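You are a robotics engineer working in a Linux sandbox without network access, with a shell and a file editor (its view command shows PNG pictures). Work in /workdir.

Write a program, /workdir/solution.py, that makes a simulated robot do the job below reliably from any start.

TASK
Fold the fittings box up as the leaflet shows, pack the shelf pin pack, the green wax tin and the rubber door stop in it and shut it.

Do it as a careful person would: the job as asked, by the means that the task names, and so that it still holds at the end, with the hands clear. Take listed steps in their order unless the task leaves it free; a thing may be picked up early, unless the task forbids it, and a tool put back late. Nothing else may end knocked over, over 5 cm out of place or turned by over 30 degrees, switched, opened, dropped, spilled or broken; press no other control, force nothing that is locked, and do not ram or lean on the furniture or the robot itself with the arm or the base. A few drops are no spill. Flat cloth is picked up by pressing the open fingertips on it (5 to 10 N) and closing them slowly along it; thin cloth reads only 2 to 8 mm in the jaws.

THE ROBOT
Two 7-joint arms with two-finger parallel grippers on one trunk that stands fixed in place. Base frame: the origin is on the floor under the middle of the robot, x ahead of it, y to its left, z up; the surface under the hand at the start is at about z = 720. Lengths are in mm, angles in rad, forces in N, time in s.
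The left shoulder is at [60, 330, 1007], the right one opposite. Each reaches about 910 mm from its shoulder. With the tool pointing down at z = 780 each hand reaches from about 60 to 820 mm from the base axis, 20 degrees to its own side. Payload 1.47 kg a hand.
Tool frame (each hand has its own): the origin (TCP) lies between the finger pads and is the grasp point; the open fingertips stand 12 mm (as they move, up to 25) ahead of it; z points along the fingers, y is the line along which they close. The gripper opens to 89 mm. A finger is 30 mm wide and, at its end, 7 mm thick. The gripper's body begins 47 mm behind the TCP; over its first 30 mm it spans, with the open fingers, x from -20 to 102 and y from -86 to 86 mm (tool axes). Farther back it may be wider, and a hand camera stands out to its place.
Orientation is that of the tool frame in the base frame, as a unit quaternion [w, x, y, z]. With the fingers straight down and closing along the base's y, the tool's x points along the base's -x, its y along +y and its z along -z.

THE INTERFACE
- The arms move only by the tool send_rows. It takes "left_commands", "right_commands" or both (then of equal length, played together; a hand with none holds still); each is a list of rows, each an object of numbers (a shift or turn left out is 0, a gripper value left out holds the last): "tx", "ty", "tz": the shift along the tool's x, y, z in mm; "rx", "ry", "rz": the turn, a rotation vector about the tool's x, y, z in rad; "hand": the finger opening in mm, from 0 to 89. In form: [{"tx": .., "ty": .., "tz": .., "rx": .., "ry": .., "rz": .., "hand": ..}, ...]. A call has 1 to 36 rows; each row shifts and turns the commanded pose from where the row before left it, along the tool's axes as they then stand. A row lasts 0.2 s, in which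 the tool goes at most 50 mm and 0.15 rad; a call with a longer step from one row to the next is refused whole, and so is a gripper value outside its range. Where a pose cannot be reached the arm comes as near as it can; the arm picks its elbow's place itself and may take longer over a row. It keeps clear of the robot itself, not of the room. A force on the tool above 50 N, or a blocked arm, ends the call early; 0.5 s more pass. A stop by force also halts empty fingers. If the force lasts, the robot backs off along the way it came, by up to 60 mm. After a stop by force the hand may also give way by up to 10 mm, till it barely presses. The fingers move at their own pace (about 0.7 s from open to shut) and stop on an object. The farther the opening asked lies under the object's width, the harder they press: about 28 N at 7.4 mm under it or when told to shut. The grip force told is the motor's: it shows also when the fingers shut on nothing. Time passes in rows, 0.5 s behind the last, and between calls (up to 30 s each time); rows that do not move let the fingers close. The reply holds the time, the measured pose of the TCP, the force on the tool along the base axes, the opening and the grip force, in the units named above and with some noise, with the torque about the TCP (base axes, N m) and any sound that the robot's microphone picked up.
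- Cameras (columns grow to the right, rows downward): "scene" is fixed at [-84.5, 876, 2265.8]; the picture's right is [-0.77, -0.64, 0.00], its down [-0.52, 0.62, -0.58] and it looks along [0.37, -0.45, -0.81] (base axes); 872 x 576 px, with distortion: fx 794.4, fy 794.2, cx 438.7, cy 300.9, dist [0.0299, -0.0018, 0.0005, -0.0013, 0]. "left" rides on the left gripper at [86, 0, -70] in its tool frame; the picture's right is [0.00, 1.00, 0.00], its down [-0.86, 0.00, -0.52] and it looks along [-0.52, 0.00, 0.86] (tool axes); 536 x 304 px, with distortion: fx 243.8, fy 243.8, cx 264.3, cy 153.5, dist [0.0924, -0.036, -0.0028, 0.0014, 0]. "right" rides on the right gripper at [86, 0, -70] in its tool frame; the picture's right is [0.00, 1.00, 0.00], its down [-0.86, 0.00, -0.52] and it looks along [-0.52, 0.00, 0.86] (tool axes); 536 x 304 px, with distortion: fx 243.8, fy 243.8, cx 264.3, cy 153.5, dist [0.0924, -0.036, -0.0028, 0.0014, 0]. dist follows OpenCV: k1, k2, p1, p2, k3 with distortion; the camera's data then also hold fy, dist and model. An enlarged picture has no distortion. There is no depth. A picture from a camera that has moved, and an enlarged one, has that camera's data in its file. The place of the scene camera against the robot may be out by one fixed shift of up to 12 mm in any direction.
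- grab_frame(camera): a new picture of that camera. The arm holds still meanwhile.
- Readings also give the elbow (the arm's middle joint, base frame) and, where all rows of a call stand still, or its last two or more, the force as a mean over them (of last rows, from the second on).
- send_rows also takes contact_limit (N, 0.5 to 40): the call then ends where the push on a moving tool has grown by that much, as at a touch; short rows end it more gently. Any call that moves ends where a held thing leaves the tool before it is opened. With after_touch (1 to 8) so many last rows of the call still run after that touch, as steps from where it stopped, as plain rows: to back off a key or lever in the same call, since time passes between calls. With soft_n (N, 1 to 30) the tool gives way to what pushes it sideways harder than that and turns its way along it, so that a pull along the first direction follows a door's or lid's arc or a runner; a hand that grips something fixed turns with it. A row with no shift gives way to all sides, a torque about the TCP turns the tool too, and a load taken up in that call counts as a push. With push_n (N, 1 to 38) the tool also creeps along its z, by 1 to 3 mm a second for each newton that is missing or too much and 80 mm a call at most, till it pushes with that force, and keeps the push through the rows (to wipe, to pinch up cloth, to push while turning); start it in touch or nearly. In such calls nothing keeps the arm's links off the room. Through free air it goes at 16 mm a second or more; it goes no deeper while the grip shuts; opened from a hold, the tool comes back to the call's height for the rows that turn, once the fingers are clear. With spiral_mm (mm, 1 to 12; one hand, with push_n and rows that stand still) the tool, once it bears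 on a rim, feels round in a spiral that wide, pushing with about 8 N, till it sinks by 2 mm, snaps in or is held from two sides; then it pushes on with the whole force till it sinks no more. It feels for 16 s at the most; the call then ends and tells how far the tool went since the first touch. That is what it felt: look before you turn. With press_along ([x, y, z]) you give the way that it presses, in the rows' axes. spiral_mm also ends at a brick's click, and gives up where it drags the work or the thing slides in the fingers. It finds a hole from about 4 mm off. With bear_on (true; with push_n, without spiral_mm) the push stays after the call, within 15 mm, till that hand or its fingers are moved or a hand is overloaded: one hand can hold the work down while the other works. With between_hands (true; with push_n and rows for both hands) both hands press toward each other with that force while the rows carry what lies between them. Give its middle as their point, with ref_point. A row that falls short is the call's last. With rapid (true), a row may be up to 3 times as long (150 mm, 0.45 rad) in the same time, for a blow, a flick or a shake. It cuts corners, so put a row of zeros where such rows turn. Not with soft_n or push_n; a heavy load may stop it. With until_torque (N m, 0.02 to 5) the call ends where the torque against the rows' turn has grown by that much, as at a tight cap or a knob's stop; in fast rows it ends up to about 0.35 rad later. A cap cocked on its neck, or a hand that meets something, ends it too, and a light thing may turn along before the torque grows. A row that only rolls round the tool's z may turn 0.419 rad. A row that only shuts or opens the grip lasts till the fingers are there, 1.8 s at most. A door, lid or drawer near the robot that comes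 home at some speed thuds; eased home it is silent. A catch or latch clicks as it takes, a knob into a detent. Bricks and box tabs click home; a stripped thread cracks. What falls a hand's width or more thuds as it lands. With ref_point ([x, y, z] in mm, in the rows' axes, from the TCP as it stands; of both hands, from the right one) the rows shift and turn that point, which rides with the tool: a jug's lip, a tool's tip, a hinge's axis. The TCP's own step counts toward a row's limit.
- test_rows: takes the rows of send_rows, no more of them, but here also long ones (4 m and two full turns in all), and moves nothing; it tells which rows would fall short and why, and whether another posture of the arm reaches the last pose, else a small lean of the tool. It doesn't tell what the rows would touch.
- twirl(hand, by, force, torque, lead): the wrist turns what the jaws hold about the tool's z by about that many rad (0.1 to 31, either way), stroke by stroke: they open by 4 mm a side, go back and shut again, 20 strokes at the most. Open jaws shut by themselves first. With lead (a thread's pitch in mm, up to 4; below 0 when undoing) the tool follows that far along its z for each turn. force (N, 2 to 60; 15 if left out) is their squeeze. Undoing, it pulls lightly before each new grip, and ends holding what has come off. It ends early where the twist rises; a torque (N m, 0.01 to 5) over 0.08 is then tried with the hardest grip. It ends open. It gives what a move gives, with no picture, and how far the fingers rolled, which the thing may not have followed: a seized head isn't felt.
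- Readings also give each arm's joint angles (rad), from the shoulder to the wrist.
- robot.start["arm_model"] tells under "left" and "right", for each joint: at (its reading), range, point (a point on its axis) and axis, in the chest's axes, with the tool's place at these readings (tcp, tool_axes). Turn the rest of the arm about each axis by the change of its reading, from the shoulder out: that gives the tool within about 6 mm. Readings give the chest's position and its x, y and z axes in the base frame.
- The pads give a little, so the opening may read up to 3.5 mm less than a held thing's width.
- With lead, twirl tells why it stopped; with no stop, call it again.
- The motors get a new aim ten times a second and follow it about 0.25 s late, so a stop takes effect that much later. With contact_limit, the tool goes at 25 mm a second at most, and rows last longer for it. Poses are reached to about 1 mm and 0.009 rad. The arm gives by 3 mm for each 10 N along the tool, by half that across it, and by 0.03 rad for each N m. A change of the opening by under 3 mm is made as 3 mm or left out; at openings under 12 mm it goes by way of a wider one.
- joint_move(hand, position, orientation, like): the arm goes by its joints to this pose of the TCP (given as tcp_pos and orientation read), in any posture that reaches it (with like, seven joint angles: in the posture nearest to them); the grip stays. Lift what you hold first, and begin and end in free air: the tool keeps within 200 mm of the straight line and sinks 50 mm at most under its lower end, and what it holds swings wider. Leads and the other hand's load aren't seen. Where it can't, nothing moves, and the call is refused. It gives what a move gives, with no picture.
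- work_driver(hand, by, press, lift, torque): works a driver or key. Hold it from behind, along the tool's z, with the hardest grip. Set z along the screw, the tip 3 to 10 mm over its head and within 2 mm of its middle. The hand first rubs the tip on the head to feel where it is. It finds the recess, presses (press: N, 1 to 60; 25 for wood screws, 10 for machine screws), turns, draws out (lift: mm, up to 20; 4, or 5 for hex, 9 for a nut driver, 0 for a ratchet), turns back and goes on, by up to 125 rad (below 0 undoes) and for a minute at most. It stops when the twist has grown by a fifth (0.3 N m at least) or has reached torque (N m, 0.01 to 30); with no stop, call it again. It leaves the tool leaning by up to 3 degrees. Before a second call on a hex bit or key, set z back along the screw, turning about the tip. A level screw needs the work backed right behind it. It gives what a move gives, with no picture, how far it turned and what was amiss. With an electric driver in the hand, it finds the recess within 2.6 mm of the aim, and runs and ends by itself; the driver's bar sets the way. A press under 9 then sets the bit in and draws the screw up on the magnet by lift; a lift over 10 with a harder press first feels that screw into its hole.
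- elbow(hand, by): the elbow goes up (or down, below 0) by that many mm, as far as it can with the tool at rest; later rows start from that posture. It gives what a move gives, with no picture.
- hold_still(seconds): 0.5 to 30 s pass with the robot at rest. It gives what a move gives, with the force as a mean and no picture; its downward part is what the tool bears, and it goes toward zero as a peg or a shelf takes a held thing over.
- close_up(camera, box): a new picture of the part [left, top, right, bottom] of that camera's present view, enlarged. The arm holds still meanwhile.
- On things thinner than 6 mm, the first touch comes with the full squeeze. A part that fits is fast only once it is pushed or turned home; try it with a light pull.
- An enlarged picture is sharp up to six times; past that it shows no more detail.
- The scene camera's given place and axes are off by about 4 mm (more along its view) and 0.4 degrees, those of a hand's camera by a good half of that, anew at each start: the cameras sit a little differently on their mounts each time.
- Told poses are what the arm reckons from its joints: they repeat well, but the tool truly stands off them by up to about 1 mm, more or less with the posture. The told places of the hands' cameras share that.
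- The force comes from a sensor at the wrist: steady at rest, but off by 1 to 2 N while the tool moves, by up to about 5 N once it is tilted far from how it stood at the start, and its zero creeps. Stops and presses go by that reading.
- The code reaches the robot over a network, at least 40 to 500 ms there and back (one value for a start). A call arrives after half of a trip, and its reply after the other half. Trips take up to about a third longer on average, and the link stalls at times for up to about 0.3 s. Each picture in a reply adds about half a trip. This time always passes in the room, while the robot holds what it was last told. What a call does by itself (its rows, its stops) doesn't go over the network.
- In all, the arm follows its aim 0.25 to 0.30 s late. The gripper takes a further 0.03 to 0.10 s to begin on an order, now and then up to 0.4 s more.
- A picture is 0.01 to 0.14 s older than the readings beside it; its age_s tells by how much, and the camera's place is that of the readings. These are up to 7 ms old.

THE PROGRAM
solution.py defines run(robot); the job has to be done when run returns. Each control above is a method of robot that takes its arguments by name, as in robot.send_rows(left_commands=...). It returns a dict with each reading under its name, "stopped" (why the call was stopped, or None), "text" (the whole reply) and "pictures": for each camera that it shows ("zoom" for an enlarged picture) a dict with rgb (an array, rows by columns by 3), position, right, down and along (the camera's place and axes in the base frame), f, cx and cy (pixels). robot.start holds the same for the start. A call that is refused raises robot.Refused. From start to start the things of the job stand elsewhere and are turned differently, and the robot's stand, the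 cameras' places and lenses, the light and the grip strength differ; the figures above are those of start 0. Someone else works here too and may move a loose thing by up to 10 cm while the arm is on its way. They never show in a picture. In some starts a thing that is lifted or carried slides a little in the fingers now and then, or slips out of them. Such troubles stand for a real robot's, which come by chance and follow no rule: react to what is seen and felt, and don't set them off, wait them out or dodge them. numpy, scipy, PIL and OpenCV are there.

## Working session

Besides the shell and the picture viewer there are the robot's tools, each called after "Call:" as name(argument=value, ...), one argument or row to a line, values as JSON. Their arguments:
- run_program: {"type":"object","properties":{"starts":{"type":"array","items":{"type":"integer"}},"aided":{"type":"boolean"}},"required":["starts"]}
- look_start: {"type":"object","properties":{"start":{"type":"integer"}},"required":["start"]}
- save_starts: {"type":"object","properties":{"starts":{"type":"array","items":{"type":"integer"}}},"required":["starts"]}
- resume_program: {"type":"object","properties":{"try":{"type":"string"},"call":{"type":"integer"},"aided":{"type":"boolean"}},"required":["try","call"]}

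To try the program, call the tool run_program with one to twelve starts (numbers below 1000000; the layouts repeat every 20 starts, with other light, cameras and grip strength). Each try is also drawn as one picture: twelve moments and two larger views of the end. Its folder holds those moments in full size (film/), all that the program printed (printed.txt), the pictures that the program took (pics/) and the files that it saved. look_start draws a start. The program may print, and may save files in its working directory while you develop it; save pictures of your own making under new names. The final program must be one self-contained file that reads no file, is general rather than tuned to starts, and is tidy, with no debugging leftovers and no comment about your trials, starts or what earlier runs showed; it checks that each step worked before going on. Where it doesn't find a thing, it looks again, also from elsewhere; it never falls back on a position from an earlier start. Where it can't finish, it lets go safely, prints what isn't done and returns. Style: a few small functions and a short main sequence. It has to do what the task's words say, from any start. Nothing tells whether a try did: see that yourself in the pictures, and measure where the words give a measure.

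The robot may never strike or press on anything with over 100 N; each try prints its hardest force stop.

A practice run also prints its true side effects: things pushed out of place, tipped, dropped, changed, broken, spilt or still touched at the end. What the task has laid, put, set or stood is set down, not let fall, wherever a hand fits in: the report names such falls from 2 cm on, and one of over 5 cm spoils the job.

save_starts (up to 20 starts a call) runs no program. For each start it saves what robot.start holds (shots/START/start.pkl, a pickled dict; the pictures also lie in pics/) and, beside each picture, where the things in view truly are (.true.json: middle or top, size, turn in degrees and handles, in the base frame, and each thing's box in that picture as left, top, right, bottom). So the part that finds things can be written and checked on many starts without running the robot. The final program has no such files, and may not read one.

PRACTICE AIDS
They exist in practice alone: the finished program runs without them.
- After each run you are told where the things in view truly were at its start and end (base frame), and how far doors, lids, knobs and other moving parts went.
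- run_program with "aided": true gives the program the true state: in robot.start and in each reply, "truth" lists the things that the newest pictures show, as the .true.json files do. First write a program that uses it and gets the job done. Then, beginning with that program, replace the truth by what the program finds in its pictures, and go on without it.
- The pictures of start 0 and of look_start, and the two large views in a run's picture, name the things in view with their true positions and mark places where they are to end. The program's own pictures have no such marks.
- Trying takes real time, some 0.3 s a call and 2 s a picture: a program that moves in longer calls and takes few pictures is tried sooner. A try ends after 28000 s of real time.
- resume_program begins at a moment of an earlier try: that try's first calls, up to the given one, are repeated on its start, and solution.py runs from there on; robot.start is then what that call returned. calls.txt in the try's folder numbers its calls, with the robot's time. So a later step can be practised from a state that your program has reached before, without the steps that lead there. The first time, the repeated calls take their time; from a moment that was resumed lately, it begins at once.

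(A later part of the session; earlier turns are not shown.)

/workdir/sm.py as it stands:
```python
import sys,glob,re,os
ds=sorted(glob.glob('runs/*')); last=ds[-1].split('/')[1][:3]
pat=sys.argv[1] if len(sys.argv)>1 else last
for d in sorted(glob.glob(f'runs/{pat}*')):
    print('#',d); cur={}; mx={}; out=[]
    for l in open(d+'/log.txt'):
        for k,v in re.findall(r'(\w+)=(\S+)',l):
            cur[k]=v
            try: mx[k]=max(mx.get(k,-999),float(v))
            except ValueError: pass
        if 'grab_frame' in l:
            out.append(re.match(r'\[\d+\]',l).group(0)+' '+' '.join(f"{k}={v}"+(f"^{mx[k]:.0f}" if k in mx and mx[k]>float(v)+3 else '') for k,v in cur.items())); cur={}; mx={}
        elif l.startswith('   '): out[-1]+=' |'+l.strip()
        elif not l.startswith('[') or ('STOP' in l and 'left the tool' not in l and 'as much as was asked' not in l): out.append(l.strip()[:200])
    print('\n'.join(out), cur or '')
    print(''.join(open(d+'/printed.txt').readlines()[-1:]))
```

Call:
run_program(
  starts=[35,20,21,23,24,30],
  aided=true,
)

```text
start 35: the program ran to its end; ended at 1143 s after 468 calls; force stops 1, the hardest at 51 N; side effects: none; picture: runs/082_start35/film.png
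truly, at the start (base frame, mm): fittings box middle [592.0, -46.0, 722.0], turned -167.0 degrees; shelf pin pack middle [488.0, 175.0, 733.0], turned 3.0 degrees; fittings box inside top [593.0, -48.0, 723.0], turned -167.0 degrees; green wax tin middle [695.0, 179.0, 732.0], turned -108.0 degrees; rubber door stop middle [739.0, 299.0, 735.0], turned 87.0 degrees; fittings box right side middle [471.0, -75.0, 722.0], turned to -0.0 degrees (shut 90.0, open 0.0); fittings box inner wall middle [558.0, 100.0, 722.0], turned to 0.0 degrees (shut 90.0, open 0.0); fittings box right back ear middle [494.0, -171.0, 722.0], turned to 0.0 degrees (shut 90.0, open 0.0); watch cushion middle [483.0, 420.0, 737.0], turned -90.0 degrees; fittings box right front ear middle [448.0, 24.0, 722.0], turned to -0.0 degrees (shut 90.0, open 0.0); fittings box wall top middle [564.0, 75.0, 722.0], turned to 0.0 degrees (shut 90.0, open 0.0); watch cushion middle [563.0, 420.0, 737.0], turned -90.0 degrees; fittings box front wall middle [569.0, 50.0, 722.0], turned to -0.0 degrees (shut 90.0, open 0.0); fittings box back wall middle [615.0, -143.0, 722.0], turned to -0.1 degrees (shut 90.0, open 0.0); fittings box right lid wing middle [526.0, -264.0, 721.0], turned to 0.0 degrees (shut 90.0, open 0.0); watch cushion middle [643.0, 420.0, 737.0], turned -90.0 degrees
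truly, at the end (base frame, mm): fittings box middle [600.0, -45.0, 722.0], turned -180.0 degrees; shelf pin pack middle [488.0, 175.0, 733.0], turned 3.0 degrees; fittings box inside top [600.0, -46.0, 723.0], turned -180.0 degrees; green wax tin middle [695.0, 179.0, 732.0], turned -108.0 degrees; rubber door stop middle [739.0, 299.0, 735.0], turned 87.0 degrees; fittings box inner wall middle [599.0, 85.0, 761.0], turned to 27.0 degrees (shut 90.0, open 0.0); fittings box right lid wing middle [506.0, -242.0, 739.0], turned to 94.5 degrees (shut 90.0, open 0.0); fittings box right front ear middle [527.0, 28.0, 744.0], turned to 90.2 degrees (shut 90.0, open 0.0); fittings box lid flap middle [602.0, -328.0, 722.0], turned to 0.0 degrees (shut 90.0, open 0.0); fittings box wall top middle [599.0, 77.0, 737.0], turned to 32.7 degrees (shut 90.0, open 0.0); fittings box front wall middle [600.0, 54.0, 728.0], turned to 16.0 degrees (shut 90.0, open 0.0); watch cushion middle [483.0, 420.0, 737.0], turned -90.0 degrees; fittings box lid middle [601.0, -238.0, 721.0], turned to 0.0 degrees (shut 90.0, open 0.0); fittings box right side middle [499.0, -45.0, 744.0], turned to 90.8 degrees (shut 90.0, open 0.0); watch cushion middle [563.0, 420.0, 737.0], turned -90.0 degrees; fittings box left front ear middle [673.0, 29.0, 744.0], turned to 89.5 degrees (shut 90.0, open 0.0)
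truly, parts that move: fittings box right side turns from 90 (shut) to 0 (open) degrees: -0 at the start, -0 to 161.3 on the way, 90.8 at the end; fittings box inner wall turns from 90 (shut) to 0 (open) degrees: 0 at the start, 0 to 57.1 on the way, 27 at the end; fittings box right back ear turns from 90 (shut) to 0 (open) degrees: 0 at the start, -78.9 to 169 on the way, 98.1 at the end; fittings box right front ear turns from 90 (shut) to 0 (open) degrees: -0 at the start, -78.9 to 171.1 on the way, 90.2 at the end; fittings box wall top turns from 90 (shut) to 0 (open) degrees: 0 at the start, -0.2 to 69.4 on the way, 32.7 at the end; fittings box front wall turns from 90 (shut) to 0 (open) degrees: -0 at the start, -0.4 to 92.6 on the way, 16 at the end; fittings box back wall turns from 90 (shut) to 0 (open) degrees: -0.1 at the start, -0.3 to 0.1 on the way, -0 at the end; fittings box right lid wing turns from 90 (shut) to 0 (open) degrees: 0 at the start, 0 to 172 on the way, 94.5 at the end

start 20: the program ran to its end; ended at 1151 s after 511 calls; force stops 0; side effects: none; picture: runs/082_start20/film.png
truly, at the start (base frame, mm): fittings box middle [583.0, -12.0, 722.0], turned -151.0 degrees; shelf pin pack middle [444.0, 225.0, 733.0], turned 140.0 degrees; fittings box inside top [583.0, -13.0, 723.0], turned -151.0 degrees; green wax tin middle [554.0, 245.0, 732.0], turned -27.0 degrees; rubber door stop middle [631.0, 231.0, 735.0], turned -100.0 degrees; fittings box right side middle [474.0, -71.0, 722.0], turned to -0.0 degrees (shut 90.0, open 0.0); fittings box right back ear middle [521.0, -157.0, 722.0], turned to 0.0 degrees (shut 90.0, open 0.0); fittings box right front ear middle [425.0, 19.0, 722.0], turned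 to -0.0 degrees (shut 90.0, open 0.0); fittings box back wall middle [630.0, -99.0, 722.0], turned to -0.1 degrees (shut 90.0, open 0.0); fittings box right lid wing middle [576.0, -238.0, 721.0], turned to 0.0 degrees (shut 90.0, open 0.0); fittings box front wall middle [535.0, 76.0, 722.0], turned to -0.0 degrees (shut 90.0, open 0.0); fittings box lid middle [675.0, -181.0, 721.0], turned to 0.1 degrees (shut 90.0, open 0.0); fittings box wall top middle [523.0, 98.0, 722.0], turned to 0.0 degrees (shut 90.0, open 0.0); fittings box inner wall middle [511.0, 121.0, 722.0], turned to 0.0 degrees (shut 90.0, open 0.0); fittings box left side middle [692.0, 48.0, 722.0], turned to -0.0 degrees (shut 90.0, open 0.0); fittings box left back ear middle [739.0, -39.0, 722.0], turned to 0.0 degrees (shut 90.0, open 0.0)
truly, at the end (base frame, mm): rubber door stop middle [502.0, -42.0, 738.0], turned -104.0 degrees; fittings box wall top middle [543.0, 56.0, 766.0], turned to 90.9 degrees (shut 90.0, open 0.0); fittings box front wall middle [543.0, 60.0, 744.0], turned to 89.4 degrees (shut 90.0, open 0.0); fittings box lid flap middle [543.0, 48.0, 745.0], turned to 85.5 degrees (shut 90.0, open 0.0); fittings box right side middle [442.0, -18.0, 744.0], turned to 90.7 degrees (shut 90.0, open 0.0); fittings box right lid wing middle [446.0, -22.0, 748.0], turned to 90.2 degrees (shut 90.0, open 0.0); fittings box lid middle [543.0, -24.0, 765.0], turned to 94.1 degrees (shut 90.0, open 0.0); watch cushion middle [433.0, 420.0, 737.0], turned -90.0 degrees; watch cushion middle [513.0, 420.0, 737.0], turned -90.0 degrees; watch cushion middle [593.0, 420.0, 737.0], turned -90.0 degrees; fittings box left side middle [644.0, -17.0, 744.0], turned to 91.1 degrees (shut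 90.0, open 0.0); short divider middle [565.0, 490.0, 753.0], turned 0.0 degrees; ring pad middle [673.0, 420.0, 735.0], turned -90.0 degrees; short divider middle [565.0, 520.0, 753.0], turned 0.0 degrees; box leaflet middle [856.0, 184.0, 846.0], turned -87.0 degrees
truly, parts that move: fittings box right side turns from 90 (shut) to 0 (open) degrees: -0 at the start, -0 to 161.4 on the way, 90.7 at the end; fittings box right back ear turns from 90 (shut) to 0 (open) degrees: 0 at the start, -78.9 to 169.3 on the way, 89.4 at the end; fittings box right front ear turns from 90 (shut) to 0 (open) degrees: -0 at the start, -78.9 to 168.6 on the way, 89.6 at the end; fittings box back wall turns from 90 (shut) to 0 (open) degrees: -0.1 at the start, -0.2 to 90.6 on the way, 87.3 at the end; fittings box right lid wing turns from 90 (shut) to 0 (open) degrees: 0 at the start, 0 to 172 on the way, 90.2 at the end; fittings box front wall turns from 90 (shut) to 0 (open) degrees: -0 at the start, -0.6 to 90.5 on the way, 89.4 at the end; fittings box lid turns from 90 (shut) to 0 (open) degrees: 0.1 at the start, -1.2 to 94.1 on the way, 94.1 at the end; fittings box wall top turns from 90 (shut) to 0 (open) degrees: 0 at the start, -0.2 to 97.9 on the way, 90.9 at the end

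start 21: the program ran to its end; ended at 1287 s after 575 calls; force stops 0; side effects: none; picture: runs/082_start21/film.png
truly, at the start (base frame, mm): fittings box middle [538.0, -135.0, 722.0], turned -157.0 degrees; shelf pin pack middle [634.0, 244.0, 733.0], turned 9.0 degrees; fittings box inside top [539.0, -136.0, 723.0], turned -157.0 degrees; green wax tin middle [458.0, 93.0, 732.0], turned -17.0 degrees; rubber door stop middle [559.0, 119.0, 735.0], turned -4.0 degrees; watch cushion middle [513.0, 370.0, 737.0], turned -90.0 degrees; watch cushion middle [433.0, 370.0, 737.0], turned -90.0 degrees; fittings box right side middle [424.0, -184.0, 722.0], turned to -0.0 degrees (shut 90.0, open 0.0); watch cushion middle [593.0, 370.0, 737.0], turned -90.0 degrees; fittings box right back ear middle [464.0, -275.0, 722.0], turned to 0.0 degrees (shut 90.0, open 0.0); fittings box right front ear middle [384.0, -91.0, 722.0], turned to -0.0 degrees (shut 90.0, open 0.0); short divider middle [565.0, 440.0, 753.0], turned 0.0 degrees; fittings box back wall middle [577.0, -226.0, 722.0], turned to -0.1 degrees (shut 90.0, open 0.0); fittings box front wall middle [498.0, -44.0, 722.0], turned to -0.0 degrees (shut 90.0, open 0.0); fittings box inner wall middle [478.0, 3.0, 722.0], turned to 0.0 degrees (shut 90.0, open 0.0); ring pad middle [673.0, 370.0, 735.0], turned -90.0 degrees
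truly, at the end (base frame, mm): fittings box middle [543.0, -20.0, 721.0], turned 180.0 degrees; shelf pin pack middle [584.0, -23.0, 736.0], turned -90.0 degrees; green wax tin middle [499.0, 6.0, 735.0], turned -9.0 degrees; rubber door stop middle [498.0, -51.0, 738.0], turned -10.0 degrees; fittings box wall top middle [544.0, 53.0, 766.0], turned to 92.1 degrees (shut 90.0, open 0.0); fittings box front wall middle [544.0, 56.0, 744.0], turned to 89.4 degrees (shut 90.0, open 0.0); watch cushion middle [433.0, 370.0, 737.0], turned -90.0 degrees; fittings box inner wall middle [544.0, 49.0, 744.0], turned to 87.0 degrees (shut 90.0, open 0.0); watch cushion middle [513.0, 370.0, 737.0], turned -90.0 degrees; fittings box right side middle [442.0, -20.0, 744.0], turned to 90.3 degrees (shut 90.0, open 0.0); watch cushion middle [593.0, 370.0, 737.0], turned -90.0 degrees; short divider middle [565.0, 440.0, 753.0], turned 0.0 degrees; short divider middle [565.0, 470.0, 753.0], turned 0.0 degrees; ring pad middle [673.0, 370.0, 735.0], turned -90.0 degrees; fittings box left side middle [644.0, -21.0, 744.0], turned to 91.1 degrees (shut 90.0, open 0.0); fittings box back wall middle [543.0, -98.0, 744.0], turned to 87.3 degrees (shut 90.0, open 0.0)
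truly, parts that move: fittings box right side turns from 90 (shut) to 0 (open) degrees: -0 at the start, -0 to 161.2 on the way, 90.3 at the end; fittings box right back ear turns from 90 (shut) to 0 (open) degrees: 0 at the start, -78.9 to 171.1 on the way, 89.4 at the end; fittings box right front ear turns from 90 (shut) to 0 (open) degrees: -0 at the start, -78.9 to 170.1 on the way, 89.6 at the end; fittings box back wall turns from 90 (shut) to 0 (open) degrees: -0.1 at the start, -0.3 to 90.6 on the way, 87.3 at the end; fittings box front wall turns from 90 (shut) to 0 (open) degrees: -0 at the start, -0.8 to 90.6 on the way, 89.4 at the end; fittings box inner wall turns from 90 (shut) to 0 (open) degrees: 0 at the start, 0 to 109 on the way, 87 at the end; fittings box wall top turns from 90 (shut) to 0 (open) degrees: 0 at the start, -0.2 to 97.8 on the way, 92.1 at the end; fittings box left front ear turns from 90 (shut) to 0 (open) degrees: -0 at the start, -78.9 to 172 on the way, 89.6 at the end

start 23: the program ran to its end; ended at 1216 s after 546 calls; force stops 0; side effects: none; picture: runs/082_start23/film.png
truly, at the start (base frame, mm): fittings box middle [575.0, -118.0, 721.0], turned 167.0 degrees; shelf pin pack middle [508.0, 137.0, 733.0], turned 55.0 degrees; fittings box inside top [575.0, -120.0, 723.0], turned 167.0 degrees; green wax tin middle [618.0, 196.0, 732.0], turned 175.0 degrees; rubber door stop middle [671.0, 111.0, 735.0], turned 129.0 degrees; fittings box right back ear middle [433.0, -187.0, 721.0], turned to 0.0 degrees (shut 90.0, open 0.0); fittings box right lid wing middle [421.0, -284.0, 721.0], turned to 0.0 degrees (shut 90.0, open 0.0); watch cushion middle [433.0, 320.0, 737.0], turned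 -90.0 degrees; fittings box right side middle [454.0, -91.0, 721.0], turned to 0.0 degrees (shut 90.0, open 0.0); watch cushion middle [513.0, 320.0, 737.0], turned -90.0 degrees; fittings box back wall middle [553.0, -215.0, 721.0], turned to -0.0 degrees (shut 90.0, open 0.0); fittings box lid middle [533.0, -306.0, 721.0], turned to 0.0 degrees (shut 90.0, open 0.0); watch cushion middle [593.0, 320.0, 737.0], turned -90.0 degrees; fittings box right front ear middle [476.0, 9.0, 721.0], turned to -0.0 degrees (shut 90.0, open 0.0); short divider middle [565.0, 390.0, 753.0], turned 0.0 degrees; fittings box lid flap middle [513.0, -394.0, 721.0], turned to 0.0 degrees (shut 90.0, open 0.0)
truly, at the end (base frame, mm): fittings box middle [544.0, -16.0, 721.0], turned 180.0 degrees; shelf pin pack middle [586.0, -17.0, 736.0], turned 91.0 degrees; green wax tin middle [502.0, 9.0, 735.0], turned 173.0 degrees; rubber door stop middle [500.0, -43.0, 738.0], turned 135.0 degrees; watch cushion middle [433.0, 320.0, 737.0], turned -90.0 degrees; fittings box wall top middle [544.0, 58.0, 766.0], turned to 91.1 degrees (shut 90.0, open 0.0); watch cushion middle [513.0, 320.0, 737.0], turned -90.0 degrees; fittings box front wall middle [544.0, 61.0, 744.0], turned to 89.4 degrees (shut 90.0, open 0.0); fittings box inner wall middle [544.0, 54.0, 744.0], turned to 88.0 degrees (shut 90.0, open 0.0); watch cushion middle [593.0, 320.0, 737.0], turned -90.0 degrees; short divider middle [565.0, 390.0, 753.0], turned 0.0 degrees; fittings box right side middle [443.0, -15.0, 744.0], turned to 90.7 degrees (shut 90.0, open 0.0); fittings box right lid wing middle [447.0, -20.0, 748.0], turned to 89.9 degrees (shut 90.0, open 0.0); fittings box lid middle [544.0, -23.0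, 765.0], turned to 93.8 degrees (shut 90.0, open 0.0); short divider middle [565.0, 420.0, 753.0], turned 0.0 degrees; ring pad middle [673.0, 320.0, 735.0], turned -90.0 degrees
truly, parts that move: fittings box right back ear turns from 90 (shut) to 0 (open) degrees: 0 at the start, -78.9 to 169.5 on the way, 89.4 at the end; fittings box right lid wing turns from 90 (shut) to 0 (open) degrees: 0 at the start, 0 to 172 on the way, 89.9 at the end; fittings box right side turns from 90 (shut) to 0 (open) degrees: 0 at the start, 0 to 161.1 on the way, 90.7 at the end; fittings box back wall turns from 90 (shut) to 0 (open) degrees: -0 at the start, -0.2 to 90.6 on the way, 87.3 at the end; fittings box lid turns from 90 (shut) to 0 (open) degrees: 0 at the start, -0.7 to 93.8 on the way, 93.8 at the end; fittings box right front ear turns from 90 (shut) to 0 (open) degrees: -0 at the start, -78.9 to 169 on the way, 89.6 at the end; fittings box lid flap turns from 90 (shut) to 0 (open) degrees: 0 at the start, 0 to 106.8 on the way, 85.7 at the end; fittings box inner wall turns from 90 (shut) to 0 (open) degrees: 0 at the start, -0.2 to 109.3 on the way, 88 at the end

start 24: the program ran to its end; ended at 1207 s after 514 calls; force stops 0; side effects: none; picture: runs/082_start24/film.png
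truly, at the start (base frame, mm): fittings box middle [555.0, -185.0, 722.0], turned 179.0 degrees; shelf pin pack middle [597.0, 177.0, 733.0], turned 134.0 degrees; fittings box inside top [555.0, -187.0, 723.0], turned 179.0 degrees; green wax tin middle [422.0, 172.0, 732.0], turned -60.0 degrees; rubber door stop middle [457.0, 62.0, 735.0], turned 137.0 degrees; watch cushion middle [433.0, 320.0, 737.0], turned -90.0 degrees; watch cushion middle [513.0, 320.0, 737.0], turned -90.0 degrees; watch cushion middle [593.0, 320.0, 737.0], turned -90.0 degrees; fittings box right side middle [431.0, -183.0, 722.0], turned to -0.0 degrees (shut 90.0, open 0.0); fittings box right back ear middle [430.0, -282.0, 722.0], turned to 0.0 degrees (shut 90.0, open 0.0); short divider middle [565.0, 390.0, 753.0], turned 0.0 degrees; fittings box inner wall middle [558.0, -35.0, 722.0], turned to 0.0 degrees (shut 90.0, open 0.0); fittings box right front ear middle [433.0, -81.0, 722.0], turned to -0.0 degrees (shut 90.0, open 0.0); short divider middle [565.0, 420.0, 753.0], turned 0.0 degrees; ring pad middle [673.0, 320.0, 735.0], turned -90.0 degrees; fittings box back wall middle [554.0, -284.0, 722.0], turned to -0.1 degrees (shut 90.0, open 0.0)
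truly, at the end (base frame, mm): fittings box middle [544.0, -18.0, 721.0], turned -180.0 degrees; shelf pin pack middle [584.0, -13.0, 736.0], turned 91.0 degrees; fittings box inside top [544.0, -20.0, 723.0], turned -180.0 degrees; green wax tin middle [501.0, 10.0, 735.0], turned -125.0 degrees; rubber door stop middle [502.0, -45.0, 738.0], turned 115.0 degrees; watch cushion middle [433.0, 320.0, 737.0], turned -90.0 degrees; fittings box wall top middle [544.0, 55.0, 766.0], turned to 93.4 degrees (shut 90.0, open 0.0); watch cushion middle [513.0, 320.0, 737.0], turned -90.0 degrees; fittings box front wall middle [544.0, 59.0, 744.0], turned to 89.3 degrees (shut 90.0, open 0.0); fittings box inner wall middle [544.0, 51.0, 744.0], turned to 85.7 degrees (shut 90.0, open 0.0); fittings box right lid wing middle [447.0, -22.0, 768.0], turned to 89.3 degrees (shut 90.0, open 0.0); fittings box lid middle [544.0, -29.0, 784.0], turned to 80.2 degrees (shut 90.0, open 0.0); fittings box right side middle [443.0, -19.0, 744.0], turned to 90.6 degrees (shut 90.0, open 0.0); fittings box left front ear middle [616.0, 55.0, 744.0], turned to 89.6 degrees (shut 90.0, open 0.0); fittings box left side middle [645.0, -18.0, 744.0], turned to 90.9 degrees (shut 90.0, open 0.0); fittings box back wall middle [544.0, -97.0, 744.0], turned to 85.7 degrees (shut 90.0, open 0.0)
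truly, parts that move: fittings box right side turns from 90 (shut) to 0 (open) degrees: -0 at the start, -0 to 161.3 on the way, 90.6 at the end; fittings box right back ear turns from 90 (shut) to 0 (open) degrees: 0 at the start, -78.9 to 169.7 on the way, 89.3 at the end; fittings box inner wall turns from 90 (shut) to 0 (open) degrees: 0 at the start, 0 to 101.5 on the way, 85.7 at the end; fittings box right front ear turns from 90 (shut) to 0 (open) degrees: -0 at the start, -78.9 to 170.3 on the way, 89.6 at the end; fittings box back wall turns from 90 (shut) to 0 (open) degrees: -0.1 at the start, -0.2 to 90.6 on the way, 85.7 at the end; fittings box right lid wing turns from 90 (shut) to 0 (open) degrees: 0 at the start, 0 to 172 on the way, 89.3 at the end; fittings box lid turns from 90 (shut) to 0 (open) degrees: 0.1 at the start, -0.1 to 80.3 on the way, 80.2 at the end; fittings box lid flap turns from 90 (shut) to 0 (open) degrees: -0 at the start, -0 to 107.6 on the way, 87.9 at the end

start 30: the program ran to its end; ended at 1443 s after 584 calls; force stops 0; side effects: none; picture: runs/082_start30/film.png
truly, at the start (base frame, mm): fittings box middle [585.0, -53.0, 722.0], turned -166.0 degrees; shelf pin pack middle [443.0, 193.0, 733.0], turned 151.0 degrees; fittings box inside top [586.0, -55.0, 723.0], turned -166.0 degrees; green wax tin middle [627.0, 265.0, 732.0], turned -112.0 degrees; rubber door stop middle [700.0, 134.0, 735.0], turned -113.0 degrees; fittings box right side middle [465.0, -83.0, 722.0], turned to -0.0 degrees (shut 90.0, open 0.0); fittings box right back ear middle [489.0, -179.0, 722.0], turned to 0.0 degrees (shut 90.0, open 0.0); fittings box right front ear middle [440.0, 15.0, 722.0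], turned to -0.0 degrees (shut 90.0, open 0.0); fittings box back wall middle [609.0, -150.0, 722.0], turned to -0.1 degrees (shut 90.0, open 0.0); fittings box front wall middle [561.0, 43.0, 722.0], turned to -0.0 degrees (shut 90.0, open 0.0); fittings box right lid wing middle [522.0, -271.0, 721.0], turned to 0.0 degrees (shut 90.0, open 0.0); fittings box wall top middle [555.0, 68.0, 722.0], turned to 0.0 degrees (shut 90.0, open 0.0); fittings box inner wall middle [549.0, 93.0, 722.0], turned to 0.0 degrees (shut 90.0, open 0.0); watch cushion middle [433.0, 370.0, 737.0], turned -90.0 degrees; fittings box lid middle [632.0, -241.0, 721.0], turned to 0.1 degrees (shut 90.0, open 0.0); watch cushion middle [513.0, 370.0, 737.0], turned -90.0 degrees
truly, at the end (base frame, mm): rubber door stop middle [504.0, -47.0, 738.0], turned -136.0 degrees; watch cushion middle [433.0, 370.0, 737.0], turned -90.0 degrees; watch cushion middle [513.0, 370.0, 737.0], turned -90.0 degrees; watch cushion middle [593.0, 370.0, 737.0], turned -90.0 degrees; short divider middle [565.0, 440.0, 753.0], turned 0.0 degrees; short divider middle [565.0, 470.0, 753.0], turned 0.0 degrees; ring pad middle [673.0, 370.0, 735.0], turned -90.0 degrees; short divider middle [565.0, 500.0, 753.0], turned 0.0 degrees; long divider middle [565.0, 530.0, 753.0], turned 0.0 degrees; long divider middle [565.0, 560.0, 753.0], turned 0.0 degrees
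truly, parts that move: fittings box right side turns from 90 (shut) to 0 (open) degrees: -0 at the start, -0 to 161.3 on the way, 90.9 at the end; fittings box right back ear turns from 90 (shut) to 0 (open) degrees: 0 at the start, -78.9 to 168.2 on the way, 89.4 at the end; fittings box right front ear turns from 90 (shut) to 0 (open) degrees: -0 at the start, -78.9 to 168.3 on the way, 89.6 at the end; fittings box back wall turns from 90 (shut) to 0 (open) degrees: -0.1 at the start, -0.5 to 90.6 on the way, 87.3 at the end; fittings box front wall turns from 90 (shut) to 0 (open) degrees: -0 at the start, -0.9 to 90.8 on the way, 89.4 at the end; fittings box right lid wing turns from 90 (shut) to 0 (open) degrees: 0 at the start, 0 to 172 on the way, 89.9 at the end; fittings box wall top turns from 90 (shut) to 0 (open) degrees: 0 at the start, -0.2 to 98.6 on the way, 91.2 at the end; fittings box inner wall turns from 90 (shut) to 0 (open) degrees: 0 at the start, 0 to 110.3 on the way, 87.9 at the end
```

```bash
cd /workdir; for s in 35 24 30 21 23 20; do python3 sm.py 082_start$s | grep -v "^\[[0-9]*\]  |spot" | cut -c1-230; done
```

```text
# runs/082_start35
[5] box=(592,-46,722,193,0) pack=(488,175,733,3,0) tin=(695,179,732,252,0) stop=(739,299,735,87,0) |fit 0.66 err [ 3.  -0.8] 0.3
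[8]  |fit 0.84 err [3. 0.] 0.3
[21]  |fit 0.83 err [3. 0.] 0.3
[45] box=(600,-164,722,184,0) |fit 0.88 err [2. 0.] -0.3
[48]  |fit 0.87 err [2. 0.] -0.4
[53]  |fit 0.87 err [1.4 0.6] -0.4
[87] Rside=84^161 Rback_ear=-45 Rfront_ear=-44 |fit 0.81 err [1.  0.4] -0.3 near_side:83/84 near_front_ear:-42/-44 near_back_ear:-44/-45
[124] Lside=83^160 box=(601,-164,721,184,0) Lback_ear=-44^-23 Lfront_ear=-42^-23 |fit 0.80 err [2.4 1. ] -0.2 far_side:84/83 far_front_ear:-42/-42 far_back_ear:-44/-44
[161] Rfront_ear=91^171 Rside=91 Rback_ear=98^169 |fit 0.81 err [2.6 0.6] -0.1 near_side:91/91 near_front_ear:91/91 near_back_ear:90/98
[183] box=(549,-176,722,182,0) |fit 0.68 err [2.4 0.6] -0.6
[218] Lfront_ear=90^169 Lside=91 Lback_ear=90^171 |fit 0.70 err [2. 1.] -0.6 far_side:91/91 far_front_ear:90/90 far_back_ear:104/90
[249] crease_inner_wall:450<action:1011 L(-25,-77,50.3) F(0,-4,5)  front_wall=91 inner_wall=21 Lfront_ear=111 Rfront_ear=111 wall_top=51 box=(555,-188,721,178,0) STOP stopped in row 4 (left hand): the
Trying to roll the front wall: stopped in row 4 (left hand): the force on the tool passed its limit at 51 N (the readings are from after the stop); the commanded pose is now the measured one
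[256] inner_wall=24^57 wall_top=36^69 box=(555,-188,721,178,0) front_wall=53^93 Lfront_ear=90^150 Rfront_ear=91^150 Lside=90 Rside=91 |fit 0.52 err [-10.8   8.2] -0.0 front_wall:88/53
[267] front_wall=43 inner_wall=20^27 box=(602,-55,722,180,0) |fit 0.61 err [ 7.  15.2] 0.2
[270]  |fit 0.68 err [1.4 9. ] -0.4
Trying to slide the box into reach: stopped in row 19 (left hand): the force on the tool changed by as much as was asked; the commanded pose now lies on the row's line, as far along as the tool got
[282] front_wall=16 inner_wall=29^55 wall_top=36^66 box=(602,-69,722,180,0) |fit 0.68 err [1.6 3.8] -0.1
[293] inner_wall=27 wall_top=33 box=(600,-45,722,180,0) |fit 0.69 err [0.  8.4] 0.5
[326] Rlid_wing=94^172 |fit 0.66 err [2.4 5. ] 0.2 near_wing:97/95
[360] Llid_wing=93^172 |fit 0.65 err [ 2.  24.4] 0.5 far_wing:104/93
Trying to fold the flap: the finger missed the card's edge
[386]  |fit 0.64 err [-7.  46.4] 2.7 flap:32/0
Trying to fold the flap: the finger missed the card's edge
[412]  |fit 0.64 err [-7.  47.4] 2.9 flap:32/0
Trying to fold the flap: the finger missed the card's edge
[438]  |fit 0.63 err [-7. 47.] 2.9 flap:34/0
Trying to fold the flap: the finger missed the card's edge
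[464]  |fit 0.63 err [-6. 49.] 2.9 flap:34/0
The job is not finished: could not fold the flap. 

# runs/082_start24
[5] box=(555,-185,722,179,0) pack=(597,177,733,134,0) tin=(422,172,732,300,0) stop=(457,62,735,137,0) |fit 0.87 err [-3.   2.6] 0.2
[26] stop=(705,129,735,141,0) |spot pack 0.83 err [ 1. -1.] 1 |spot tin 0.85 err [ 2. -2.]
[34]  |fit 0.90 err [-3.   2.4] 0.2
[39]  |fit 0.90 err [ 1.  -1.6] 0.2
[74] Rside=83^161 box=(557,-186,721,180,0) Rback_ear=-45 Rfront_ear=-43 |fit 0.85 err [-2.4  1. ] -0.2 near_side:83/83 near_front_ear:-43/-43 near_back_ear:-42/-44
[109] Lside=84^161 box=(555,-186,721,179,0) Lback_ear=-44^-28 Lfront_ear=-44^-28 |fit 0.83 err [-1.4  0.6] -0.4 far_side:84/84 far_front_ear:-45/-44 far_back_ear:-43/-44
[144] Rfront_ear=90^170 Rside=91 Rback_ear=92^170 |fit 0.85 err [-0.6  1. ] 0.5 near_side:89/91 near_front_ear:88/90 near_back_ear:80/92
[179] front_wall=0 Lfront_ear=91^172 Lside=91 Lback_ear=90^169 |fit 0.87 err [-1.2  0.6] 0.4 far_side:91/91 far_front_ear:94/91 far_back_ear:89/90 |>> heard: click, click
[235] inner_wall=85^102 wall_top=94^98 box=(554,-188,721,178,0) front_wall=89 Lfront_ear=90^95 Rfront_ear=90^95 |fit 0.79 err [-0.4  0.6] -0.5 front_wall:89/89
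[246] inner_wall=86 wall_top=93 box=(542,-21,722,180,0) |fit 0.68 err [-2.  -0.4] 0.2
[249]  |fit 0.77 err [-1.6  0.4] 0.2
[282] Rlid_wing=93^171 |fit 0.77 err [-1.8  0. ] 0.4 near_wing:93/93
[316] Llid_wing=94^172 |fit 0.76 err [-1.6  0.6] -0.2 far_wing:94/94
[344] lid_flap=54^106 |fit 0.66 err [-2.   0.4] -0.0 flap:53/54
[367] pack=(583,-18,736,90,0) box=(543,-23,721,180,0) |fit 0.66 err [-2.   0.6] -0.0 |spot pack 0.65 err [3. 0.] 6
[390] tin=(500,6,735,234,0) |fit 0.63 err [-1.4  0.6] -0.2 |spot tin 0.74 err [-2.  0.]
[395] 
[413] stop=(501,-50,738,114,0) |fit 0.63 err [-1.4  0.4] -0.2 |spot stop 0.73 err [1. 0.]
[457] front_wall=89 Rlid_wing=89 lid=80 box=(543,-19,721,180,0) stop=(501,-46,738,115,0) back_wall=86^91 Lback_ear=89 pack=(583,-14,736,91,0) tin=(500,9,735,235,0) lid_flap=88^108 Rback_ear=89 |fit 0.49 err [-1.  -1.6] 0.4 back_wa
[462]  |fit 0.49 err [-0.4  3.4] 0.2 back_wall:82/86 lid:81/80
[473]  |fit 0.50 err [-2. -2.] 0.2 back_wall:87/86 lid:81/80 flap:90/88
[478]  |fit 0.50 err [-1.  -2.4] 0.3 back_wall:86/86 lid:81/80
[489]  |fit 0.49 err [-2.  -1.6] 0.3 back_wall:86/86 lid:81/80 flap:90/88
[494]  |fit 0.49 err [-1.  -1.2] 0.1 back_wall:84/86 lid:81/80
[505]  |fit 0.50 err [-1.6 -2.6] -0.0 back_wall:87/86 lid:81/80 flap:90/88
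[510]  |fit 0.50 err [-0.6 -2. ] 0.7 back_wall:85/86 lid:81/80
The job is not finished: could not shut the lid. 

# runs/082_start30
[5] box=(585,-53,722,194,0) pack=(443,193,733,151,0) tin=(627,265,732,248,0) stop=(700,134,735,247,0) |fit 0.72 err [3. 1.] 0.3
[8]  |fit 0.86 err [3.4 1.4] 0.2
[29] stop=(556,196,735,222,0) |spot pack 0.84 err [-1.  1.] -1 |spot tin 0.81 err [-3. -1.] |spot stop 0.86 err [-4. -2.]
[37]  |fit 0.87 err [3.4 1. ] 0.2
[60] box=(556,-166,722,184,0) |fit 0.94 err [3.4 1.6] 0.0
[63]  |fit 0.90 err [3. 1.] 0.0
[86] box=(551,-178,722,181,0) |fit 0.90 err [2.6 1.4] 0.3
[91]  |fit 0.90 err [-0.4  0. ] 0.5
[123] Rside=84^161 box=(553,-177,721,182,0) Rback_ear=-44 Rfront_ear=-44 |fit 0.84 err [1. 1.] 0.2 near_side:84/84 near_front_ear:-45/-44 near_back_ear:-44/-44
[160] Lside=84^161 box=(551,-178,721,181,0) Lback_ear=-45^-28 Lfront_ear=-43^-28 |fit 0.85 err [1.  1.6] 0.6 far_side:84/84 far_front_ear:-44/-43 far_back_ear:-44/-45
[195] Rfront_ear=90^168 Rside=91 Rback_ear=89^168 box=(553,-178,722,182,0) |fit 0.84 err [1.6 1.6] -0.2 near_side:91/91 near_front_ear:92/90 near_back_ear:90/89
[230] front_wall=0 Lfront_ear=90^169 Lside=90 Lback_ear=90^169 |fit 0.86 err [1.  0.4] -0.2 far_side:91/90 far_front_ear:89/90 far_back_ear:97/90
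Trying to roll the front wall: the inner wall did not roll over
[271] front_wall=0^4 inner_wall=-0^14 wall_top=-0^15 |fit 0.69 err [1.  3.2] 0.5 front_wall:14/0 |>> heard: click, click
[328] front_wall=90 inner_wall=87^110 wall_top=92^98 box=(562,-178,722,182,0) Lfront_ear=89^94 Rfront_ear=90^94 |fit 0.77 err [0.4 1.4] -0.2 front_wall:90/89
[339] inner_wall=88 wall_top=91 box=(542,-20,722,180,0) |fit 0.71 err [1.4 1. ] 0.3
[342]  |fit 0.79 err [1. 1.] 0.4
[376] Rlid_wing=94^172 |fit 0.79 err [1. 2.] -0.3 near_wing:94/94
[412] Llid_wing=93^172 |fit 0.79 err [0.6 1. ] 0.3 far_wing:95/93
[442] lid_flap=55^106 |fit 0.68 err [1.  1.4] 0.3 flap:52/55
[465] pack=(586,-22,736,90,0) |fit 0.69 err [1. 1.] 0.1 |spot pack 0.78 err [4. 2.] 0
Trying to pack the green wax tin: stopped in row 7 (left hand): the held thing left the tool; the commanded pose is now the measured one
[487] tin=(614,246,732,289,0) |fit 0.68 err [0.6 1. ] 0.3
[510] tin=(502,7,735,282,0) |fit 0.66 err [1. 1.] 0.3 |spot tin 0.77 err [0. 1.]
[533] stop=(504,-49,738,223,0) |fit 0.65 err [1.4 1.6] 0.3 |spot stop 0.79 err [3. 1.]
[577] Rlid_wing=90 box=(544,-19,721,181,0) lid=94 Rback_ear=89 stop=(505,-48,738,224,0) back_wall=87^91 pack=(587,-19,736,91,0) tin=(503,8,735,283,0) lid_flap=85^98 front_wall=89 |fit 0.60 err [0.6 1. ] -0.3 back_wall:88/87 lid:90
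[582]  |fit 0.60 err [ 1.6 -0.6] 0.2 back_wall:91/87 lid:90/94
The box is folded, packed and shut. 

# runs/082_start21
[5] box=(538,-135,722,203,0) pack=(634,244,733,9,0) tin=(458,93,732,343,0) stop=(559,119,735,356,0) |fit 0.75 err [-1.  4.] 0.3
[26] tin=(472,183,732,345,0) |spot pack 0.55 err [-2. -2.] -3 |spot tin 0.85 err [-2.  1.] |spot stop 0.83 err [-1.  1.]
[34]  |fit 0.78 err [-1.6  3.6] 0.3
[56] box=(545,-177,722,187,0) |fit 0.88 err [-2.   3.4] -0.8
[78] box=(548,-178,722,183,0) |fit 0.88 err [-1.6  3.6] -0.8
[83]  |fit 0.88 err [-4.2 -4.2] -0.5
[116] Rside=83^161 Rback_ear=-44 Rfront_ear=-44 box=(550,-179,721,183,0) |fit 0.85 err [-2.6 -0.6] -0.2 near_side:81/83 near_front_ear:-44/-44 near_back_ear:-42/-44
[151] box=(548,-179,721,183,0) Lside=84^161 Lback_ear=-44^-27 Lfront_ear=-44^-27 |fit 0.84 err [-2.4 -0.6] -0.4 far_side:84/84 far_front_ear:-45/-44 far_back_ear:-43/-44
[186] Rfront_ear=91^170 Rside=90 Rback_ear=89^171 front_wall=-1 box=(546,-180,722,182,0) |fit 0.84 err [-2.4  0.4] -0.7 near_side:90/90 near_front_ear:89/91 near_back_ear:90/89
[221] Lfront_ear=90^172 Lside=91 front_wall=-0 Lback_ear=90^172 box=(544,-180,722,181,0) |fit 0.86 err [-2.6  0. ] 0.0 far_side:91/91 far_front_ear:28/90 far_back_ear:85/90
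[249] front_wall=-1 Lfront_ear=92^172 Lside=91 |fit 0.86 err [-2.6 -0.4] -0.6 far_side:92/91 far_front_ear:93/92 far_back_ear:90/90
Trying to roll the front wall: the inner wall did not roll over
[290] front_wall=0^5 inner_wall=0^14 wall_top=-0^15 |fit 0.69 err [-3.  3.] -0.6 front_wall:14/0 |>> heard: click, click
[346] inner_wall=86^109 wall_top=93^98 front_wall=90 Lfront_ear=90 Rfront_ear=90 box=(543,-182,721,180,0) |fit 0.81 err [-2.6 -0.6] -0.2 front_wall:90/89
[357] inner_wall=87 wall_top=92 box=(543,-21,722,180,0) |fit 0.70 err [-2.  -0.6] -0.4
[360]  |fit 0.81 err [-2.6 -1. ] -0.4
[394] Rlid_wing=93^172 |fit 0.81 err [-2.4 -0.6] -0.3 near_wing:93/93
[427] Llid_wing=95^172 |fit 0.80 err [-2.2 -0.4] -0.9 far_wing:95/95
[455] lid_flap=54^106 |fit 0.69 err [-2.  -0.6] -0.9 flap:52/54
[478] pack=(584,-25,736,270,0) |fit 0.70 err [-3. -1.] -0.9 |spot pack 0.72 err [ 0. -1.] 0
[501] tin=(500,4,735,351,0) |fit 0.67 err [-3. -1.] -0.9 |spot tin 0.74 err [-2.  0.]
[524] stop=(499,-53,738,349,0) |fit 0.66 err [-3. -1.] -0.7 |spot stop 0.79 err [-3. -1.]
[568] Rlid_wing=90 lid=94 stop=(498,-51,738,350,0) back_wall=87^91 Rback_ear=89 box=(544,-21,721,180,0) pack=(584,-23,736,271,0) tin=(499,6,735,351,0) lid_flap=86^106 |fit 0.59 err [-3.  -2.2] -0.9 back_wall:86/87 lid:90/94 flap:9
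[573]  |fit 0.59 err [ 1.  -3.4] -1.0 back_wall:100/87 lid:90/94
The box is folded, packed and shut. 

# runs/082_start23
[5] box=(575,-118,721,167,0) pack=(508,137,733,55,0) tin=(618,196,732,175,0) stop=(671,111,735,129,0) |fit 0.81 err [1. 2.] 0.0
[26] pack=(440,218,733,90,0) |spot pack 0.86 err [0. 0.] 0 |spot tin 0.81 err [0. 2.] |spot stop 0.86 err [-5. -1.]
[34]  |fit 0.86 err [0.6 2.2] 0.1
[56] box=(558,-168,722,176,0) |fit 0.92 err [0.  2.6] 0.2
[61]  |fit 0.92 err [-1.4 -1. ] 0.3
[94] Rside=84^161 Rback_ear=-44 Rfront_ear=-43 box=(560,-168,721,177,0) |fit 0.84 err [-1.  1.] 0.0 near_side:82/84 near_front_ear:-43/-43 near_back_ear:-43/-44
[130] box=(558,-168,721,177,0) Lside=84^160 Lback_ear=-44^-25 Lfront_ear=-44^-25 |fit 0.84 err [-0.4  0. ] -0.1 far_side:84/84 far_front_ear:-45/-44 far_back_ear:-43/-44
[165] Rfront_ear=89^169 Rside=91 Rback_ear=91^170 front_wall=-1 inner_wall=1 |fit 0.84 err [-0.2  0.4] -0.3 near_side:89/91 near_front_ear:89/89 near_back_ear:90/91
[200] Lfront_ear=89^168 Lside=90 box=(556,-168,722,176,0) front_wall=0 Lback_ear=90^170 |fit 0.87 err [0.  0.4] -0.4 far_side:91/90 far_front_ear:89/89 far_back_ear:91/90
Trying to roll the front wall: the inner wall did not roll over
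[241] front_wall=0^5 inner_wall=0^14 wall_top=-0^15 |fit 0.71 err [0.  4.4] -0.7 front_wall:11/0 |>> heard: click, click
[293] front_wall=90 inner_wall=87^109 wall_top=92^97 box=(559,-170,722,175,0) Rfront_ear=90 Lfront_ear=90 |fit 0.80 err [0.4 1.4] -0.0 front_wall:90/89
[304] inner_wall=88 wall_top=91 box=(542,-20,722,180,0) |fit 0.70 err [0.  0.4] -0.3
[307]  |fit 0.78 err [-0.4  1.4] -0.2
[340] Rlid_wing=94^172 |fit 0.78 err [-0.4  0.6] 0.0 near_wing:93/94
[374] Llid_wing=94^172 box=(544,-22,722,179,0) |fit 0.76 err [-0.6  0.6] 0.3 far_wing:95/94
[403] lid_flap=54^107 |fit 0.67 err [-0.4  1. ] 0.3 flap:48/54
Trying to pack the shelf pin pack: the fingers missed the shelf pin pack
[424] pack=(428,154,733,90,0) |fit 0.67 err [-0.4  1.4] 0.3
[447] pack=(585,-22,736,90,0) |fit 0.68 err [-1.   1.6] 0.3 |spot pack 0.68 err [1. 0.] 6
[470] tin=(502,4,735,173,0) |fit 0.65 err [-1.4  1.6] 0.3 |spot tin 0.75 err [0. 0.]
[493] stop=(500,-49,738,135,0) |fit 0.64 err [-1.   1.6] 0.3 |spot stop 0.76 err [0. 1.]
[539] Rlid_wing=90 back_wall=87^91 lid=93 box=(544,-16,721,180,0) pack=(586,-17,736,91,0) tin=(502,9,735,173,0) stop=(500,-43,738,135,0) lid_flap=86^103 Rback_ear=89 |fit 0.55 err [-1.4 -0.2] -0.1 back_wall:86/87 lid:90/94 flap:90
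[544]  |fit 0.55 err [ 0.6 -1.4] -0.7 back_wall:106/87 lid:90/94
The box is folded, packed and shut. 

# runs/082_start20
[5] box=(583,-12,722,209,0) pack=(444,225,733,140,0) tin=(554,245,732,333,0) stop=(631,231,735,260,0) |fit 0.70 err [-2.  -0.2] -0.1
[8]  |fit 0.82 err [-1.4 -1. ] -0.1
[21]  |fit 0.82 err [-1.  -0.6] -0.1
[45] box=(560,-160,722,187,0) |fit 0.91 err [ 0. -1.] 0.6
[48]  |fit 0.87 err [-1. -1.] 0.6
[70] box=(552,-173,722,182,0) |fit 0.86 err [-1. -1.] 0.4
[75]  |fit 0.86 err [1.  3.6] 0.4
[109] Rside=84^161 box=(554,-173,721,183,0) Rback_ear=-44 Rfront_ear=-44 |fit 0.79 err [-0.4  1. ] 0.3 near_side:82/84 near_front_ear:-44/-44 near_back_ear:-44/-44
[147] box=(552,-173,721,182,0) Lside=83^161 Lback_ear=-44^-28 Lfront_ear=-44^-28 |fit 0.78 err [0.6 1. ] 0.1 far_side:84/84 far_front_ear:-43/-44 far_back_ear:-45/-44
[182] Rfront_ear=89^169 Rside=91 Rback_ear=89^169 |fit 0.79 err [0.4 1. ] 0.1 near_side:90/91 near_front_ear:92/89 near_back_ear:90/89
[217] Lfront_ear=90^169 Lside=91 Lback_ear=90^171 |fit 0.79 err [0.6 0.6] 0.2 far_side:92/91 far_front_ear:88/90 far_back_ear:94/90 |>> heard: click, click
[277] front_wall=90 inner_wall=87^109 wall_top=92^98 Rfront_ear=90 Lfront_ear=90 |fit 0.77 err [0.4 0.6] 0.5 front_wall:88/89
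[288] inner_wall=88 wall_top=91 box=(542,-20,722,180,0) |fit 0.71 err [-1.  1.] 0.1
[291]  |fit 0.83 err [0.  1.6] 0.1
[325] Rlid_wing=94^172 |fit 0.83 err [-1.  2.] 0.7 near_wing:94/94
[360] Llid_wing=93^172 |fit 0.82 err [-0.6  1.6] 0.1 far_wing:93/93
[390] lid_flap=54^106 |fit 0.71 err [-1.   2.6] 0.1 flap:45/54
[413] pack=(583,-20,736,90,0) |fit 0.72 err [-0.4  2.4] 0.3 |spot pack 0.74 err [3. 2.] 0
[436] tin=(501,9,735,343,0) |fit 0.70 err [0.  2.4] 0.1 |spot tin 0.74 err [1. 1.]
[459] stop=(501,-46,738,255,0) |fit 0.69 err [0.4 2.4] 0.1 |spot stop 0.76 err [1. 2.]
[504] box=(543,-17,721,180,0) Rlid_wing=90 lid=94 Rback_ear=89 pack=(584,-16,736,91,0) stop=(502,-42,738,256,0) back_wall=87^91 tin=(502,12,735,343,0) lid_flap=86^103 |fit 0.63 err [-0.6  0.6] 0.5 back_wall:87/87 lid:90/94 flap:90
[509]  |fit 0.63 err [-2.2  3.6] 0.7 back_wall:87/87 lid:90/94
The box is folded, packed and shut. 
```

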